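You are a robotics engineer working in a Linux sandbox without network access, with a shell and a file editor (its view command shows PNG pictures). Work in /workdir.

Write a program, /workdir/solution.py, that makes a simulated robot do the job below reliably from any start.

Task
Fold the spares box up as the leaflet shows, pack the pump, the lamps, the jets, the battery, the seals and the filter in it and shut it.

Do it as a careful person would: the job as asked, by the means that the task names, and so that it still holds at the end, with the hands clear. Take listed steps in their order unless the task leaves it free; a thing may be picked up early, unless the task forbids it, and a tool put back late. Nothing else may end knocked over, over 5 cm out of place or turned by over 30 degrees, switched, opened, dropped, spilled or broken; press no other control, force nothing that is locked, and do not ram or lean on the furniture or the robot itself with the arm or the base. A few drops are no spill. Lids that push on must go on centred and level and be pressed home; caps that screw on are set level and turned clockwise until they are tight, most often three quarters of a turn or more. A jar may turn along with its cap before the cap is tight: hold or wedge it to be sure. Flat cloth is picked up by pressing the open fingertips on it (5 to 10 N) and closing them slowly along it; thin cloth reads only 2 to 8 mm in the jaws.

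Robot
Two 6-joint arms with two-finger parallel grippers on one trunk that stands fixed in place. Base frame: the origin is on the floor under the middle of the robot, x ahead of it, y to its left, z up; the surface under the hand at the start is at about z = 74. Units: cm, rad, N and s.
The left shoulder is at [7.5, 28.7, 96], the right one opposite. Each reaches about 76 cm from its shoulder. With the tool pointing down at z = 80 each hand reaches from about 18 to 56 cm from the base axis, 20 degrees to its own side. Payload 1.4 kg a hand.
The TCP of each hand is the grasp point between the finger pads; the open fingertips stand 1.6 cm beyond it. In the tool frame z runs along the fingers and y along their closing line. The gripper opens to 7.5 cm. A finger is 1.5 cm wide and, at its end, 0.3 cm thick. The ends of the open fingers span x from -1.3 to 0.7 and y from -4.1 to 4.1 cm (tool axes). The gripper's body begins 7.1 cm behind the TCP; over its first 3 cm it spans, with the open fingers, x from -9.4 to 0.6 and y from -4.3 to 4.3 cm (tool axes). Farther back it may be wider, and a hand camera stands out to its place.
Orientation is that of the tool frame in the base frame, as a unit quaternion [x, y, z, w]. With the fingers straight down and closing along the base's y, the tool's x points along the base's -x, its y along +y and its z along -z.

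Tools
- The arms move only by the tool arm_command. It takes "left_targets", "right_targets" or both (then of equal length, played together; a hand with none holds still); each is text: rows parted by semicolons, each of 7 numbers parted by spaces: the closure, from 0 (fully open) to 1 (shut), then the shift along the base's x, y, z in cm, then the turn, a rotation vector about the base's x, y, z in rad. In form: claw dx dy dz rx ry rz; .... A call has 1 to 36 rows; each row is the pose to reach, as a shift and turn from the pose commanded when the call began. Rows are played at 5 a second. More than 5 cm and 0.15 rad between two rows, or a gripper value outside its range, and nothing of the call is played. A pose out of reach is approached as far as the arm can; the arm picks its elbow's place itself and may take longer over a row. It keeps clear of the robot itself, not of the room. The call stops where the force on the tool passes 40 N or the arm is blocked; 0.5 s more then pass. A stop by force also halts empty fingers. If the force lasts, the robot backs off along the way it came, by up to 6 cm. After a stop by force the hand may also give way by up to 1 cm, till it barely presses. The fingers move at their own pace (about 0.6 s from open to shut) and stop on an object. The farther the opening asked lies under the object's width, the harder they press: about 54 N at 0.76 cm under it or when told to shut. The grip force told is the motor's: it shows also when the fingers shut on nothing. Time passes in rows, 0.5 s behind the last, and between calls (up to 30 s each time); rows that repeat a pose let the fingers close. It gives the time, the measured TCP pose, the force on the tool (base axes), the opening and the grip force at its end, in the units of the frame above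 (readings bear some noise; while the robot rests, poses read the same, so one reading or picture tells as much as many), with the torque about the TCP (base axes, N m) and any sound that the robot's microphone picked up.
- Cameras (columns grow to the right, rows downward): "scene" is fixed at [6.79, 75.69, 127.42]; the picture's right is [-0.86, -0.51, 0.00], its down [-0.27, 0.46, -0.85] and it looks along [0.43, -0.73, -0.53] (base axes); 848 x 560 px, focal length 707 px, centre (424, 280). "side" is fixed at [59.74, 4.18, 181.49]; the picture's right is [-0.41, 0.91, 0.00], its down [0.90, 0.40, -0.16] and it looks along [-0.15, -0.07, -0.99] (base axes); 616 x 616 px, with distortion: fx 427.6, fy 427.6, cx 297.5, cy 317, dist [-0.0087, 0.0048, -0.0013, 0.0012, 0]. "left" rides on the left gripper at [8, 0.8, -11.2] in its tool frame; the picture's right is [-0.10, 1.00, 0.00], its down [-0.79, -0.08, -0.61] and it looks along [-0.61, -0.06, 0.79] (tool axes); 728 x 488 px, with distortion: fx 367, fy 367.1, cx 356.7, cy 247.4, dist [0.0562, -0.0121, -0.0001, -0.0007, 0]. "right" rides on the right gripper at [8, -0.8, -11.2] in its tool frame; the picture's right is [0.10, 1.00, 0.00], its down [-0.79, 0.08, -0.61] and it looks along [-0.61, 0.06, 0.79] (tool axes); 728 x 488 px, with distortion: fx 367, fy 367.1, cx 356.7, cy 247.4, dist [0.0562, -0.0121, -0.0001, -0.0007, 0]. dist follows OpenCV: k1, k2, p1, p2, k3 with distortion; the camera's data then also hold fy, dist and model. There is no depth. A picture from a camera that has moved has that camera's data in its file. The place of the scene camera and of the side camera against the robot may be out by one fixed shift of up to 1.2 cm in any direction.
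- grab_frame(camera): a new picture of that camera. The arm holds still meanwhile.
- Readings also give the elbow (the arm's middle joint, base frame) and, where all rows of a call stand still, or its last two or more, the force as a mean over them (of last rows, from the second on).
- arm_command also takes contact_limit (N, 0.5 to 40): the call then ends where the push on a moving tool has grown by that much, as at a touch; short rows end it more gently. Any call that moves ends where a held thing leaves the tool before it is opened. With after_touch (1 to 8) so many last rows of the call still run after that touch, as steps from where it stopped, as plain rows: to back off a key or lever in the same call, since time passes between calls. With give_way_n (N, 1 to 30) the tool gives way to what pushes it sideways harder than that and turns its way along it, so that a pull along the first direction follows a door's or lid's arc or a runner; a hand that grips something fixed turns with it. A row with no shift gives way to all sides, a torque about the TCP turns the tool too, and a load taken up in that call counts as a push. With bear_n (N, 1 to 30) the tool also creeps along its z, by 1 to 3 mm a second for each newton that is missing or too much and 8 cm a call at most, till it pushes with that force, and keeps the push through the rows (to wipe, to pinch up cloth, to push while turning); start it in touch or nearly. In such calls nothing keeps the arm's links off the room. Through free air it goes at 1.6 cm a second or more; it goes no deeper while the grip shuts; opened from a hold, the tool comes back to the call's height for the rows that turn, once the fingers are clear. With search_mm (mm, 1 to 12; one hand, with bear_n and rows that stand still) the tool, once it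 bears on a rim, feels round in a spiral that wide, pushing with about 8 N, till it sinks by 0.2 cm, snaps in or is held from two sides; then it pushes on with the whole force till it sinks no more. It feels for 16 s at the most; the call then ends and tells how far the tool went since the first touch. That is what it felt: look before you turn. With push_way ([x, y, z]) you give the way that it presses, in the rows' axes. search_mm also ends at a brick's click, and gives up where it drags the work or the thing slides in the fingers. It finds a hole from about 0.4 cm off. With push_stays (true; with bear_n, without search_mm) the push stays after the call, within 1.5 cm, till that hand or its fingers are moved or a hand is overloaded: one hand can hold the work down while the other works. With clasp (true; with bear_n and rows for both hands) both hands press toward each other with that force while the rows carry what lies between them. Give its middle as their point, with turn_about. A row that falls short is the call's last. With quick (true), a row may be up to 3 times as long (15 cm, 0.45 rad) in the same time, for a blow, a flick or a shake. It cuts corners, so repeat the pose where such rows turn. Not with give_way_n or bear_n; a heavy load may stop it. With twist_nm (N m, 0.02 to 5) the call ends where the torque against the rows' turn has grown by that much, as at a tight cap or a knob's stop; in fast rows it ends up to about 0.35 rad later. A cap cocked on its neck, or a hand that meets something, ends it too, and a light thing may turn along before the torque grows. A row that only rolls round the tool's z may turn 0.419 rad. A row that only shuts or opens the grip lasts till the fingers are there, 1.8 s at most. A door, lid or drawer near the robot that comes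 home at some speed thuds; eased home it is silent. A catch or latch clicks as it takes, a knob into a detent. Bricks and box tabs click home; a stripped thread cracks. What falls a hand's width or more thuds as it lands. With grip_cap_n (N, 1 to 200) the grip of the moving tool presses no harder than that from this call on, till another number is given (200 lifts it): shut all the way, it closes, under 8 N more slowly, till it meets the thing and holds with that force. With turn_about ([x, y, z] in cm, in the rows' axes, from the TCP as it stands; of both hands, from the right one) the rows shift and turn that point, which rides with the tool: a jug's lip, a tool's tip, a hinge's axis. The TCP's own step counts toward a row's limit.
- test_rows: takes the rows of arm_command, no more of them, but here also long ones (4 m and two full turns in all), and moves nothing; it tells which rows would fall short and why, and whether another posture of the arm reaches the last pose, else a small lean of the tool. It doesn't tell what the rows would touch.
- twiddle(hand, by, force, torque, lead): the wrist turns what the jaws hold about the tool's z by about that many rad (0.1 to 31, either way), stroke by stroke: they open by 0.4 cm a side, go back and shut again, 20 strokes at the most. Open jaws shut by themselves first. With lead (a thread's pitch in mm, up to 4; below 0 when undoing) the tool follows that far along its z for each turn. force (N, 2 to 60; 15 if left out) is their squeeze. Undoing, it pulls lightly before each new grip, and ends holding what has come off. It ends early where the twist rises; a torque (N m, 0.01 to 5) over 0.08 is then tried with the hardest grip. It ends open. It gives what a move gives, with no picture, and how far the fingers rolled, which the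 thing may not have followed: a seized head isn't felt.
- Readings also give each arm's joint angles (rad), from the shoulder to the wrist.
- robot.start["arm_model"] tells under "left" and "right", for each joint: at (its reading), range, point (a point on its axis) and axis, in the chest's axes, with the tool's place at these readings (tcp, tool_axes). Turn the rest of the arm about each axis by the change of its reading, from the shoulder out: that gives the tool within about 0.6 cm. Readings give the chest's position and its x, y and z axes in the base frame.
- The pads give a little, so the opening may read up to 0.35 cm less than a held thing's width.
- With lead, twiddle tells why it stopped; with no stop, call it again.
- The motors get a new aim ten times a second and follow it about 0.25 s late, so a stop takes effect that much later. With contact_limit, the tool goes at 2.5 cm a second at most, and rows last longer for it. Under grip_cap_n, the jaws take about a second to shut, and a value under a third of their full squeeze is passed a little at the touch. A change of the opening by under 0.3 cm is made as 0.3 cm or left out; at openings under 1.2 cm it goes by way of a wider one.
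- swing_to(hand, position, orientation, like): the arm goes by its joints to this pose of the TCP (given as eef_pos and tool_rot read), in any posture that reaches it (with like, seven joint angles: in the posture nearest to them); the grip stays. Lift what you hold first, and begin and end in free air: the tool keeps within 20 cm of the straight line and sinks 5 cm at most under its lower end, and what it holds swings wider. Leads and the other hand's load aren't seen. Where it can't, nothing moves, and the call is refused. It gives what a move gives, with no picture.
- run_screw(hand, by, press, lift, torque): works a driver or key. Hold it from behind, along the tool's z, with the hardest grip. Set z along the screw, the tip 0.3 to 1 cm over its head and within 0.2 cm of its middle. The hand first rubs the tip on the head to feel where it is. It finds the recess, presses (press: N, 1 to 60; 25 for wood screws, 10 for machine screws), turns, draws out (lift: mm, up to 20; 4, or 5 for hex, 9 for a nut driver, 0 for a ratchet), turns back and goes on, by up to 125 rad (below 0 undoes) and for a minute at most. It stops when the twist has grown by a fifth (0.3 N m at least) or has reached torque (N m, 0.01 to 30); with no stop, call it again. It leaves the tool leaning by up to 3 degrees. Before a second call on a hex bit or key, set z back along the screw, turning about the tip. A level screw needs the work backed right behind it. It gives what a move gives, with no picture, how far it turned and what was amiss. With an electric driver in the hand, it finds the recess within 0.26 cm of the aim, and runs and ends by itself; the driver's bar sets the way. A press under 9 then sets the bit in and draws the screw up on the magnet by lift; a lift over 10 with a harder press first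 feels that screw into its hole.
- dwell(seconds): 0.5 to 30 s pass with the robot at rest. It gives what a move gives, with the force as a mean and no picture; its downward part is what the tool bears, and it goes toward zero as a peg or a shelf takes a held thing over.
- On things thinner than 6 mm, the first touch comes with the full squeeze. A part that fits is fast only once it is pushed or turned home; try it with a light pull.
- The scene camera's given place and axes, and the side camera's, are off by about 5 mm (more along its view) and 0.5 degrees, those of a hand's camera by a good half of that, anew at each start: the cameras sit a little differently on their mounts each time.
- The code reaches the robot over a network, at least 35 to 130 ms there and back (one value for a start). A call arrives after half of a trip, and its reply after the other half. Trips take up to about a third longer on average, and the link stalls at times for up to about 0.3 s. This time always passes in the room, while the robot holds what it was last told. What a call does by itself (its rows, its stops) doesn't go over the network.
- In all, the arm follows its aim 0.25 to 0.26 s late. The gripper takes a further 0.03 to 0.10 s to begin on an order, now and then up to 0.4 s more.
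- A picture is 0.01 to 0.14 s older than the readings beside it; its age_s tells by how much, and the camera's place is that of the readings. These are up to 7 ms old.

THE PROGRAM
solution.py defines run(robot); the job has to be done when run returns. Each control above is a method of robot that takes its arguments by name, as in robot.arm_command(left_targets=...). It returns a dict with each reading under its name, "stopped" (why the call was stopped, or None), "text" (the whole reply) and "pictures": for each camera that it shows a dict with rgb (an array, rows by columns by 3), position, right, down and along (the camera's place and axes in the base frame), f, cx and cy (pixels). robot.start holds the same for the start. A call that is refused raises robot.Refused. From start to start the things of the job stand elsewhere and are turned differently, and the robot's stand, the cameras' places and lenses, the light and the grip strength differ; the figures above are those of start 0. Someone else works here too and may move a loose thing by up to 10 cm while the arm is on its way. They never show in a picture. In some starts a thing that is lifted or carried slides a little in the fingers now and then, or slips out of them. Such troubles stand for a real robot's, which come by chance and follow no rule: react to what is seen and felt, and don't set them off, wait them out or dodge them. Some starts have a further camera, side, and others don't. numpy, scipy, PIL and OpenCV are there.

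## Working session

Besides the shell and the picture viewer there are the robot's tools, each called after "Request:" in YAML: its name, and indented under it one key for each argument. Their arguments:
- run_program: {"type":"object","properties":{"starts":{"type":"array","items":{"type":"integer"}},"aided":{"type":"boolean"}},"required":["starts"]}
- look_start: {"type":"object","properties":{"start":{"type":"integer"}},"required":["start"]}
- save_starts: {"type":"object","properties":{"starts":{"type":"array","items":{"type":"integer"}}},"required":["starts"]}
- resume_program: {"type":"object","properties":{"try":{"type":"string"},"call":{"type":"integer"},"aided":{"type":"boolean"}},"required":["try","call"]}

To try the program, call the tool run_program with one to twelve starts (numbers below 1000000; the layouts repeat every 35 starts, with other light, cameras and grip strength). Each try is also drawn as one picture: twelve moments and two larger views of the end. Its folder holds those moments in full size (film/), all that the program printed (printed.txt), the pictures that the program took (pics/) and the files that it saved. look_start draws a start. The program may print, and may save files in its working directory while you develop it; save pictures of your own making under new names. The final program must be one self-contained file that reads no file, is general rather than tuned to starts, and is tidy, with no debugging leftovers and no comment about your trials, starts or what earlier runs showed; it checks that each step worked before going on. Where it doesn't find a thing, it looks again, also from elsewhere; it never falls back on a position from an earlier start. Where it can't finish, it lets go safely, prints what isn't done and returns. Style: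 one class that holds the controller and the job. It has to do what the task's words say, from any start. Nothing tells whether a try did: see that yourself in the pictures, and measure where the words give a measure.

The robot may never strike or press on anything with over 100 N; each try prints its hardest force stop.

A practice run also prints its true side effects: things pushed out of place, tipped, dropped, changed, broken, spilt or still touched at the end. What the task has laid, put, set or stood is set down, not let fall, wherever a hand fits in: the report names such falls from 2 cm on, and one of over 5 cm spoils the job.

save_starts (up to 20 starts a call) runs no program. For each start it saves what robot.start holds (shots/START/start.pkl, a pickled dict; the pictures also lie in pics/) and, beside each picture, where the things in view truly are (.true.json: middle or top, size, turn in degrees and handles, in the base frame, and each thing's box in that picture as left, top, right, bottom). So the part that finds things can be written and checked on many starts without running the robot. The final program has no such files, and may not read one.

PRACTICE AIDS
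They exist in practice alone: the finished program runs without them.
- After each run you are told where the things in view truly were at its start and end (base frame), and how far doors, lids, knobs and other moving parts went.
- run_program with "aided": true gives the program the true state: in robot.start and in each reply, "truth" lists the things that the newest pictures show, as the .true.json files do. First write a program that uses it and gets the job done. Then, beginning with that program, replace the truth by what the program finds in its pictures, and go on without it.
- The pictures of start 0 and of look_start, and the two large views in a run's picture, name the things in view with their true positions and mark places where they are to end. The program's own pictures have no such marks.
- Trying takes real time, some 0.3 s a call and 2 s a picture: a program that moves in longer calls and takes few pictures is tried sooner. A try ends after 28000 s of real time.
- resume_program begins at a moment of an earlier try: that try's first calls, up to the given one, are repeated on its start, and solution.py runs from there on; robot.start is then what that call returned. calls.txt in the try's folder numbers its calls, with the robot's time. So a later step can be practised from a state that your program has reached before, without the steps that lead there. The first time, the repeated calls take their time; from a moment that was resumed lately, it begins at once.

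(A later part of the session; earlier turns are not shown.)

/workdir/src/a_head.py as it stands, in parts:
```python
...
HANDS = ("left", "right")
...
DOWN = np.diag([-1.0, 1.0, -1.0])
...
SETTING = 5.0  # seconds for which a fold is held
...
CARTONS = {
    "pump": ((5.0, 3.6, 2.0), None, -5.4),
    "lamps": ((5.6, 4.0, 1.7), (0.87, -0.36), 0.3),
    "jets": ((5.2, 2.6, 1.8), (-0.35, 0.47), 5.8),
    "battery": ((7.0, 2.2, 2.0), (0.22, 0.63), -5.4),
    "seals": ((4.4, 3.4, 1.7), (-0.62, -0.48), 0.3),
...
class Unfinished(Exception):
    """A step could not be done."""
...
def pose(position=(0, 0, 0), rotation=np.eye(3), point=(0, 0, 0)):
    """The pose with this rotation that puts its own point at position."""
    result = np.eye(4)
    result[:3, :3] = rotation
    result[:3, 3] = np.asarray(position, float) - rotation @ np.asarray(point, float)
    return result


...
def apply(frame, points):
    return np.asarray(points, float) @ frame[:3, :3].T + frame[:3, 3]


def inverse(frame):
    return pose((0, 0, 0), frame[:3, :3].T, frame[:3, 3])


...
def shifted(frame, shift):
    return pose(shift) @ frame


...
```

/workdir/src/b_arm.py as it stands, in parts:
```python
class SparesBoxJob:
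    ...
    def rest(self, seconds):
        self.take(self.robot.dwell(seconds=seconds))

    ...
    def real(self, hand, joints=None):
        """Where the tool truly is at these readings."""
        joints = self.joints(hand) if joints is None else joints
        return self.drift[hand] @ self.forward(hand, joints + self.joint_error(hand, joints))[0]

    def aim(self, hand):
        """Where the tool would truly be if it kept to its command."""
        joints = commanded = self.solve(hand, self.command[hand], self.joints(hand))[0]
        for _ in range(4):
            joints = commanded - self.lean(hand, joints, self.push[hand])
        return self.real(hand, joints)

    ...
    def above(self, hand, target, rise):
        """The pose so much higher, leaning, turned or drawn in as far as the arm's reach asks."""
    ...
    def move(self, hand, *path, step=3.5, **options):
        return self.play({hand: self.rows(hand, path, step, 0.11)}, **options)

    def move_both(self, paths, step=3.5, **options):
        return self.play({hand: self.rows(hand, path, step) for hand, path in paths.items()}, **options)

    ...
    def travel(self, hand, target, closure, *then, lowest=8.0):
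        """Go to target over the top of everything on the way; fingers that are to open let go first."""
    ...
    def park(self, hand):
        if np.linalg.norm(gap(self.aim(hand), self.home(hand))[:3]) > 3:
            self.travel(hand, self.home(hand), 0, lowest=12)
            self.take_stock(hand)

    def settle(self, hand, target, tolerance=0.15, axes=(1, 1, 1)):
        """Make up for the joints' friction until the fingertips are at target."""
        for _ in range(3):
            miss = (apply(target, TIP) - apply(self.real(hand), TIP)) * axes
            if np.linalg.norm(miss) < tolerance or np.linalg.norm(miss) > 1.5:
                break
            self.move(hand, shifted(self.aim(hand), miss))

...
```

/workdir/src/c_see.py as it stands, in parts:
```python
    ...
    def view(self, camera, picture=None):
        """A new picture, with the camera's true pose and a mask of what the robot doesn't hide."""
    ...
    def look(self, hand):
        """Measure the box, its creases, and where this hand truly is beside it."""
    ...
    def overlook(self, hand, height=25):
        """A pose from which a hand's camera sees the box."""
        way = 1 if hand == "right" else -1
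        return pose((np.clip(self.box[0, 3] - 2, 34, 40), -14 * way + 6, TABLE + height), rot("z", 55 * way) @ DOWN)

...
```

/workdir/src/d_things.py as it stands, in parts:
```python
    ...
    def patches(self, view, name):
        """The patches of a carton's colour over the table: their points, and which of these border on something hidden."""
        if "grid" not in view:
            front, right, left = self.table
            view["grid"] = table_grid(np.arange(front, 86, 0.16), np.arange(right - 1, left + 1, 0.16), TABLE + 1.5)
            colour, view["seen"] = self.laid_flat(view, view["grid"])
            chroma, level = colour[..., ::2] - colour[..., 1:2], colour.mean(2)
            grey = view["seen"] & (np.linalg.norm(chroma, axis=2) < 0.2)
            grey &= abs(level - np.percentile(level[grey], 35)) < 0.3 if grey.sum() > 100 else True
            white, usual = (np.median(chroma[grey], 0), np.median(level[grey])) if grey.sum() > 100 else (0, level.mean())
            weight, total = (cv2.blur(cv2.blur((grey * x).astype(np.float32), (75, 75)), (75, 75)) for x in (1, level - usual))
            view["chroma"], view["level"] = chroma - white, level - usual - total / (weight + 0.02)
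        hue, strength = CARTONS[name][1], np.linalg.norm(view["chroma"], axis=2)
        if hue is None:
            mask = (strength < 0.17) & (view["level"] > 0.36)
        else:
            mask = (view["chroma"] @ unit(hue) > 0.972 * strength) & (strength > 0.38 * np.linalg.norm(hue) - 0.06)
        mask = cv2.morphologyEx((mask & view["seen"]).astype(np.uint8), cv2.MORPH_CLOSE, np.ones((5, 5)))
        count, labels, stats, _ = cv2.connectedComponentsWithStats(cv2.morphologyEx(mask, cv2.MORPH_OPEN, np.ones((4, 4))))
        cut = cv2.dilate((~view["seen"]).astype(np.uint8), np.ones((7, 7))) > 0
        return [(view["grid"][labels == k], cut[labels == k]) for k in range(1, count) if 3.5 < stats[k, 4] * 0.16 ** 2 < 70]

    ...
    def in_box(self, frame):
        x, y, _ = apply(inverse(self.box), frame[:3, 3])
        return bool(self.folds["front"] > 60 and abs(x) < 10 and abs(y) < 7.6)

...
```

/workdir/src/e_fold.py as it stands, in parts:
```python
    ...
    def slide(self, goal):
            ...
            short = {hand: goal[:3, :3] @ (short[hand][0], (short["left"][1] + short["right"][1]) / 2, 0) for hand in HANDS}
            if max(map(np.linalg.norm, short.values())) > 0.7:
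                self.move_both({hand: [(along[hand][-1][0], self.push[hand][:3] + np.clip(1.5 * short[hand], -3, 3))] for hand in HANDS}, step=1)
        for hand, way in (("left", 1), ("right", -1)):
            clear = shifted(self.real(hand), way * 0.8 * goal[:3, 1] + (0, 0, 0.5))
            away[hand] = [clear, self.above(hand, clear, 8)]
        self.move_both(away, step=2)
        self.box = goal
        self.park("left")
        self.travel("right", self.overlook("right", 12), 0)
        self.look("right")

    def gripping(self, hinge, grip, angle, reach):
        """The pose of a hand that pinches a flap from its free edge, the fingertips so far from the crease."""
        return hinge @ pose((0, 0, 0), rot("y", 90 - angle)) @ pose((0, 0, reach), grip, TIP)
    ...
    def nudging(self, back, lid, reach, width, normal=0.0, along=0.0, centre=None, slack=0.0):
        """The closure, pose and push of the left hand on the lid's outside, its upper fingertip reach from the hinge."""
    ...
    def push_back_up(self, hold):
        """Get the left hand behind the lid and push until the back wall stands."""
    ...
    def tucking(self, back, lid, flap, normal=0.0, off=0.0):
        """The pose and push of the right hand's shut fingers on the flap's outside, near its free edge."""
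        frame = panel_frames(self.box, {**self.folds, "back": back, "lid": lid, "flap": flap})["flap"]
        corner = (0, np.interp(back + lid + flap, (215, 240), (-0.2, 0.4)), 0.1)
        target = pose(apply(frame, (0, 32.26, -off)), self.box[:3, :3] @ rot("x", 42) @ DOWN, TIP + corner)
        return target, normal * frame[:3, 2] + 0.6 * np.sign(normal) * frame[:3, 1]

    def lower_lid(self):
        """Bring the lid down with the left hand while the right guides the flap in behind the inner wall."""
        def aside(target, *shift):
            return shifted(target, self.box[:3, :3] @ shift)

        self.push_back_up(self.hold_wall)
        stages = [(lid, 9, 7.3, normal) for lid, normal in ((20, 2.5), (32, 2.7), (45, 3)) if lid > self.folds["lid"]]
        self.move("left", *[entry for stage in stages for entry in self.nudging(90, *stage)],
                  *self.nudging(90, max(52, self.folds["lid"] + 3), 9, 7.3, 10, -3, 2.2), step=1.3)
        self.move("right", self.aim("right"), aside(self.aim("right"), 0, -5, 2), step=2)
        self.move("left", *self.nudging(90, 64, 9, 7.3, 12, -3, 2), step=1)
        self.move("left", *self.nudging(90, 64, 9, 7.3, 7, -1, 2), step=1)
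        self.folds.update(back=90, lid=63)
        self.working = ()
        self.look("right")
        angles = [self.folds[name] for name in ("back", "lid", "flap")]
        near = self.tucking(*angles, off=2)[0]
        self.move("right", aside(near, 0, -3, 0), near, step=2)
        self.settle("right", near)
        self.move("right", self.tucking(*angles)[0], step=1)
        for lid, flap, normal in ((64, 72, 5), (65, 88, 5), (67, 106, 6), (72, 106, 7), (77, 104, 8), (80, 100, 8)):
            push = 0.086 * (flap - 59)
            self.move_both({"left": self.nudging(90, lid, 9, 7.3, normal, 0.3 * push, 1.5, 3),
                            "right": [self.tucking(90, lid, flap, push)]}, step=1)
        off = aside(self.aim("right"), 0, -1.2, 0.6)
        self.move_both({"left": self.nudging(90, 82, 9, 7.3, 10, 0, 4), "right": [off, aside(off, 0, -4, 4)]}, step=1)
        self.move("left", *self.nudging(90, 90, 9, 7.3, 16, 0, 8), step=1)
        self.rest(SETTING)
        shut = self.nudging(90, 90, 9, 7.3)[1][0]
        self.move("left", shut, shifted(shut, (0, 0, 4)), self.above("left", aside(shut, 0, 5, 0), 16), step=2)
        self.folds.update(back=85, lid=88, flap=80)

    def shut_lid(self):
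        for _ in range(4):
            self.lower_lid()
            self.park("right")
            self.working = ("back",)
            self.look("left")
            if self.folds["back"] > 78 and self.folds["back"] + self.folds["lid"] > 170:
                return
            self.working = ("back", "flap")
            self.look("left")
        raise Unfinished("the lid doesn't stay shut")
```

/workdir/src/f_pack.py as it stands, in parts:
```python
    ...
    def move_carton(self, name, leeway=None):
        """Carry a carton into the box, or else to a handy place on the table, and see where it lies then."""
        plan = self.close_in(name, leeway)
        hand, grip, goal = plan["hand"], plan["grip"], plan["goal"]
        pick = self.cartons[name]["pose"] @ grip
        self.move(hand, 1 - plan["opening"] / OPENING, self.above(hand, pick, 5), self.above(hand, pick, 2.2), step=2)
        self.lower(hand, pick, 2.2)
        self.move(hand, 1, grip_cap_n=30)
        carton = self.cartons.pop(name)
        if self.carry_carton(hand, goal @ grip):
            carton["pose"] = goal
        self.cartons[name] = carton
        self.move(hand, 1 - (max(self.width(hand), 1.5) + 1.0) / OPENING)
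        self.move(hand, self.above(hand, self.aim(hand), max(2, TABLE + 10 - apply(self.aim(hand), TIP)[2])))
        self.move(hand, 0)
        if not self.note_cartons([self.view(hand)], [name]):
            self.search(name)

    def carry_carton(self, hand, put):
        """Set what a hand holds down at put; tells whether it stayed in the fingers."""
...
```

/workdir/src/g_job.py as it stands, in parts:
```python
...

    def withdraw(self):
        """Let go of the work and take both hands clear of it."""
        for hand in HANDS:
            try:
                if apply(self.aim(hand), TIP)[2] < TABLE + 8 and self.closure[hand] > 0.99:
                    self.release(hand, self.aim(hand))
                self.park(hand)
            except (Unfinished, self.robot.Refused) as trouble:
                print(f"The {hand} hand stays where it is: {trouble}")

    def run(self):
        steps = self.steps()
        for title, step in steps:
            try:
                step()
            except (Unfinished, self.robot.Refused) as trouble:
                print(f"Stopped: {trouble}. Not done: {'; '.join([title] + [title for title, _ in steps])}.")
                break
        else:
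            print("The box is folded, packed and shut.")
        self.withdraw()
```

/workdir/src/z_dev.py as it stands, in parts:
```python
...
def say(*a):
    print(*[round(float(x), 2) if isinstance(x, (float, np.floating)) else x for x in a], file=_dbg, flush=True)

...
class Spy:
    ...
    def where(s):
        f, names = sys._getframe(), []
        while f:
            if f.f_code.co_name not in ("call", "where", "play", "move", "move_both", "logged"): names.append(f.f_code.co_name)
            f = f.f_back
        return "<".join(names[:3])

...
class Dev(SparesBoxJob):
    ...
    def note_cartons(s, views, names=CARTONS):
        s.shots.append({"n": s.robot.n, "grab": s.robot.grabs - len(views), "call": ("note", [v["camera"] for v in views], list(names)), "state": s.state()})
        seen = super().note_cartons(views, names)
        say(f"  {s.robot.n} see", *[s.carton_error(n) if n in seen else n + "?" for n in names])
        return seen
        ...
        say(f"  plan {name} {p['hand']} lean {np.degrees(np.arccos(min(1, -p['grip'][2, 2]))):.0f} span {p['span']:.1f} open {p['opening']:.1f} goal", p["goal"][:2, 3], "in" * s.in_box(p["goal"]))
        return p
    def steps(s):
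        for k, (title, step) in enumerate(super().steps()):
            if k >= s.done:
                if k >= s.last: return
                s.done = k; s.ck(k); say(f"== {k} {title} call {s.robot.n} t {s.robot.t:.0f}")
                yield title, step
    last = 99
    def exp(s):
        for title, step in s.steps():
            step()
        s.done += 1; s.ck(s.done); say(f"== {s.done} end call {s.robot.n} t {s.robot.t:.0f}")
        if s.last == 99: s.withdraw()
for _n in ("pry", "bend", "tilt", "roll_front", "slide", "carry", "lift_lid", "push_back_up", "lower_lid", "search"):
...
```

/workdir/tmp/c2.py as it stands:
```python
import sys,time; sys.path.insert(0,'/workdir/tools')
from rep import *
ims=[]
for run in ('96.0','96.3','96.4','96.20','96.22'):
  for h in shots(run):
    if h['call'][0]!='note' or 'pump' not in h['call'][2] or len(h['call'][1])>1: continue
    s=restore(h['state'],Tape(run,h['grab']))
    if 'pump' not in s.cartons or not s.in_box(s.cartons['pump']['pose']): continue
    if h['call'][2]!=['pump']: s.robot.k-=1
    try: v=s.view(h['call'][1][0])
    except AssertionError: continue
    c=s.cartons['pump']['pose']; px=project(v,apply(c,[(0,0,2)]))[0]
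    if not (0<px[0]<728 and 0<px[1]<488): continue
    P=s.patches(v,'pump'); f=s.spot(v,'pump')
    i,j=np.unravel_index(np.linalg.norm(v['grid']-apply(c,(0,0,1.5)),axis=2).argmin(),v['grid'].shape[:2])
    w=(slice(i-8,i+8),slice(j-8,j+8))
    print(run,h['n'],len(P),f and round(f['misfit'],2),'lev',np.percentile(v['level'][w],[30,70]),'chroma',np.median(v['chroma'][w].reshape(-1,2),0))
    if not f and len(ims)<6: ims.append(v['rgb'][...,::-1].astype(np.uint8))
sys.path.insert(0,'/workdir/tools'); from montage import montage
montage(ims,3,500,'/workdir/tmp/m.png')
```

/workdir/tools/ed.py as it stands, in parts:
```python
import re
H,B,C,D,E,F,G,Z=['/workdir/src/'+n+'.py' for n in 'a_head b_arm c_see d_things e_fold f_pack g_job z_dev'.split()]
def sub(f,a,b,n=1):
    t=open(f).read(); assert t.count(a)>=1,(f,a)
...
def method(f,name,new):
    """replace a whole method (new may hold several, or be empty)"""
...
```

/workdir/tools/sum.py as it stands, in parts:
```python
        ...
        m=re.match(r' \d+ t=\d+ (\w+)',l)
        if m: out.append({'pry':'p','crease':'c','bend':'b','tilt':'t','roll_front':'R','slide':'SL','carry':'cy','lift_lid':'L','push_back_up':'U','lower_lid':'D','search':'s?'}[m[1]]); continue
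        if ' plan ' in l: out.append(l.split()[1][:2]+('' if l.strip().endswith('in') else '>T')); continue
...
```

```bash
cd /workdir && cat > tmp/e1.py <<'EOF'
import sys; sys.path.insert(0,'/workdir/tools')
from ed import *
sub(D,'''            mask = (strength < 0.17) & (view["level"] > 0.36)
''','''            # On the table it is told by its brightness; in the shade of the box it is the only grey thing.
            boxed = (abs(apply(inverse(self.box), view["grid"])[..., :2]) < (9.3, 7.6)).all(2) & bool(self.locked)
            mask = (strength < 0.17) & (view["level"] > np.where(boxed, -0.4, 0.36))
''')
sub(D,'''        return bool(self.folds["front"] > 60 and abs(x) < 10 and abs(y) < 7.6)''','''        return bool(self.locked and abs(x) < 10 and abs(y) < 7.6)''')
sub(F,'''            self.park("left")
            self.travel("right", self.box @ pose((3, -1, 13), DOWN), 0)
            seen = self.note_cartons(self.look("right")[:1])
''','''            self.park("left")
            seen = set()
            for x in (-4, 2):
                self.travel("right", self.box @ pose((x, -2, 13), DOWN), 0)
                seen |= self.note_cartons(self.look("right")[:1], [name for name in CARTONS if name not in seen])
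''')
sub(F,'''        if self.carry_carton(hand, goal @ grip):
            carton["pose"] = goal
''','''        try:
            if self.carry_carton(hand, goal @ grip):
                carton["pose"] = goal
        except Unfinished:
            self.carry_carton(hand, pick)
''')
method(E,'lower_lid','''    def lower_lid(self):
        """Bring the lid down with the left hand until the flap hangs over the front wall; tells whether it got there."""
        self.push_back_up(self.hold_wall)
        stages = [(lid, 9, 7.3, normal) for lid, normal in ((20, 2.5), (32, 2.7), (45, 3)) if lid > self.folds["lid"]]
        self.move("left", *[entry for stage in stages for entry in self.nudging(90, *stage)],
                  *self.nudging(90, max(52, self.folds["lid"] + 3), 9, 7.3, 10, -3, 2.2), step=1.3)
        self.move("right", self.aim("right"), shifted(self.aim("right"), self.box[:3, :3] @ (0, -5, 2)), step=2)
        self.move("left", *self.nudging(90, 64, 9, 7.3, 12, -3, 2), step=1)
        self.working = ("lid",)
        for lid, normal in ((64, 7), (60, 3), (54, 3)):
            self.move("left", *self.nudging(90, lid, 9, 7.3, normal, -1, 2), step=1)
            self.folds.update(back=90, lid=63)
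            self.look("right")
            if self.folds["back"] + self.folds["lid"] < 162:
                break
        return self.folds["back"] + self.folds["lid"] > 141

    def tuck_flap(self):
        """Press the lid home with the left hand while the right guides the flap in behind the inner wall."""
        def aside(target, *shift):
            return shifted(target, self.box[:3, :3] @ shift)

        angles = [self.folds[name] for name in ("back", "lid", "flap")]
        near = self.tucking(*angles, off=2)[0]
        self.move("right", aside(near, 0, -3, 0), near, step=2)
        self.settle("right", near)
        self.move("right", self.tucking(*angles)[0], step=1)
        for lid, flap, normal in ((64, 72, 5), (65, 88, 5), (67, 106, 6), (72, 106, 7), (77, 104, 8), (80, 100, 8)):
            push = 0.086 * (flap - 59)
            self.move_both({"left": self.nudging(90, lid, 9, 7.3, normal, 0.3 * push, 1.5, 3),
                            "right": [self.tucking(90, lid, flap, push)]}, step=1)
        off = aside(self.aim("right"), 0, -1.2, 0.6)
        self.move_both({"left": self.nudging(90, 82, 9, 7.3, 10, 0, 4), "right": [off, aside(off, 0, -4, 4)]}, step=1)
        self.move("left", *self.nudging(90, 90, 9, 7.3, 16, 0, 8), step=1)
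        self.rest(SETTING)
        self.folds.update(back=88, lid=92, flap=85)
''')
method(E,'shut_lid','''    def shut_lid(self):
        for _ in range(4):
            if self.lower_lid():
                self.tuck_flap()
            there = self.aim("left")
            self.move("left", there, shifted(there, (0, 0, 4)), self.above("left", shifted(there, 5 * self.box[:3, 1]), 16), step=2)
            self.park("right")
            self.rest(2)
            self.working = ("back",)
            self.look("left")
            if self.folds["back"] > 78 and self.folds["back"] + self.folds["lid"] > 170:
                return
            self.working = ("back", "flap")
            self.look("left")
        raise Unfinished("the lid doesn't stay shut")
''')
method(G,'withdraw','''    def withdraw(self):
        """Let go of the work and take both hands clear of it."""
        for hand in HANDS:
            try:
                self.park(hand)
            except (Unfinished, self.robot.Refused) as trouble:
                print(f"The {hand} hand stays where it is: {trouble}")

    def attempt(self, step):
        """Do a step; if it fails, stand back, look at the box afresh and do it once more."""
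        try:
            step()
        except (Unfinished, self.robot.Refused) as trouble:
            print(f"Once more, since {trouble}.")
            self.withdraw()
            if self.table is not None:
                self.travel("right", self.overlook("right", 18), 0)
                self.look("right")
            step()
''')
sub(G,'''            try:
                step()
            except (Unfinished, self.robot.Refused) as trouble:
                print(f"Stopped''','''            try:
                self.attempt(step)
            except (Unfinished, self.robot.Refused) as trouble:
                print(f"Stopped''')
sub(Z,'''        for title, step in s.steps():
            step()''','''        for title, step in s.steps():
            s.attempt(step)''')
sub(Z,'''    last = 99
''','''    last = 99
    def withdraw(s):
        if sys.exc_info()[1]: say("  ! withdraw:", sys.exc_info()[1])
        super().withdraw()
''')
EOF
python3 tmp/e1.py; python3 tmp/c2.py; cat tools/sum.py
```

```text
96.0 525 1 0.09 lev [-0.12  0.16] chroma [ 0.05 -0.07]
96.3 617 1 0.03 lev [0.06 0.22] chroma [ 0.05 -0.06]
96.4 556 1 0.12 lev [-0.13  0.1 ] chroma [ 0.05 -0.06]
96.20 539 1 0.1 lev [-0.21  0.2 ] chroma [ 0.05 -0.06]
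96.20 680 2 0.21 lev [0.24 0.44] chroma [ 0.05 -0.06]
96.20 682 4 None lev [-0.46 -0.11] chroma [ 0.19 -0.32]
96.20 691 1 0.04 lev [0.2  0.51] chroma [ 0.05 -0.06]
96.22 589 1 0.2 lev [-0.14  0.09] chroma [ 0.04 -0.06]
96.22 602 2 0.37 lev [0.12 0.36] chroma [ 0.05 -0.07]
96.22 604 0 None lev [-0.3  -0.28] chroma [ 0.21 -0.33]
96.22 613 1 0.12 lev [0.32 0.55] chroma [ 0.05 -0.06]
"""sum.py NNN... : one line per step of a run"""
import sys,glob,re
A=sys.argv[1:] or [sorted(glob.glob('/workdir/runs/*'))[-1].split('/')[-1][:3]]
for R in [r for n in A for r in sorted(glob.glob('/workdir/runs/%03d_*'%int(n)))]:
    L=open(R+'/dbg.txt').read().split('\n'); print('#',R.split('/')[-1],end=' ')
    cur=None;out=[]
    for l in L:
        l=re.sub(' +',' ',l)
        m=re.match(r'== (\d+) (.*) call (\d+) t (\d+)',l)
        if m: out.append(f"| {m[1]}@{m[3]}:"); continue
        if l.startswith(' table'): out.append(re.sub(r'[\[\]]','',l.replace(' table ','T').replace('mirror ','m'))); continue
        m=re.match(r' \d+ t=\d+ (\w+)',l)
        if m: out.append({'pry':'p','crease':'c','bend':'b','tilt':'t','roll_front':'R','slide':'SL','carry':'cy','lift_lid':'L','push_back_up':'U','lower_lid':'D','search':'s?'}[m[1]]); continue
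        if ' plan ' in l: out.append(l.split()[1][:2]+('' if l.strip().endswith('in') else '>T')); continue
        if '! stopped' in l and 'left the tool' not in l: out.append('[blk]' if 'blocked' in l else '[STOP]'); continue
        if 'out of reach' in l: out.append('[reach]'); continue
        if 'heard' in l: out.append('('+l.split('heard: ')[1].replace('click','k')[:30]+')'); continue
        if 'weak fit' in l: out.append('w'); continue
        if 'REFUSED' in l or 'Unfinished:' in l or 'Error' in l: out.append('\n   '+l[:200]); continue
        if l.startswith('FINAL'): out.append('\n   '+l); continue
        m=re.search(r'look .* err (\S+),(\S+),(\S+)',l)
        if m and (max(abs(float(m[1])),abs(float(m[2])))>1.0 or abs(float(m[3]))>2.5): out.append('E!')
    print(' '.join(out))
```

```bash
cd /workdir && python3 - <<'EOF'
p='/workdir/tools/sum.py'; t=open(p).read()
t=t.replace("cur=None;out=[]","cur=None;out=[];e0=None")
t=t.replace("""        if m and (max(abs(float(m[1])),abs(float(m[2])))>1.0 or abs(float(m[3]))>2.5): out.append('E!')""","""        if m:
            e0=e0 or (float(m[1]),float(m[2]))
            if max(abs(float(m[1])-e0[0]),abs(float(m[2])-e0[1]))>1.2 or abs(float(m[3]))>2.5: out.append('E!')
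        if '! withdraw' in l: out.append('\\n   '+l[:120]+'\\n')""")
open(p,'w').write(t)
EOF
python3 tools/build.py -
```

```text
2092 lines
```

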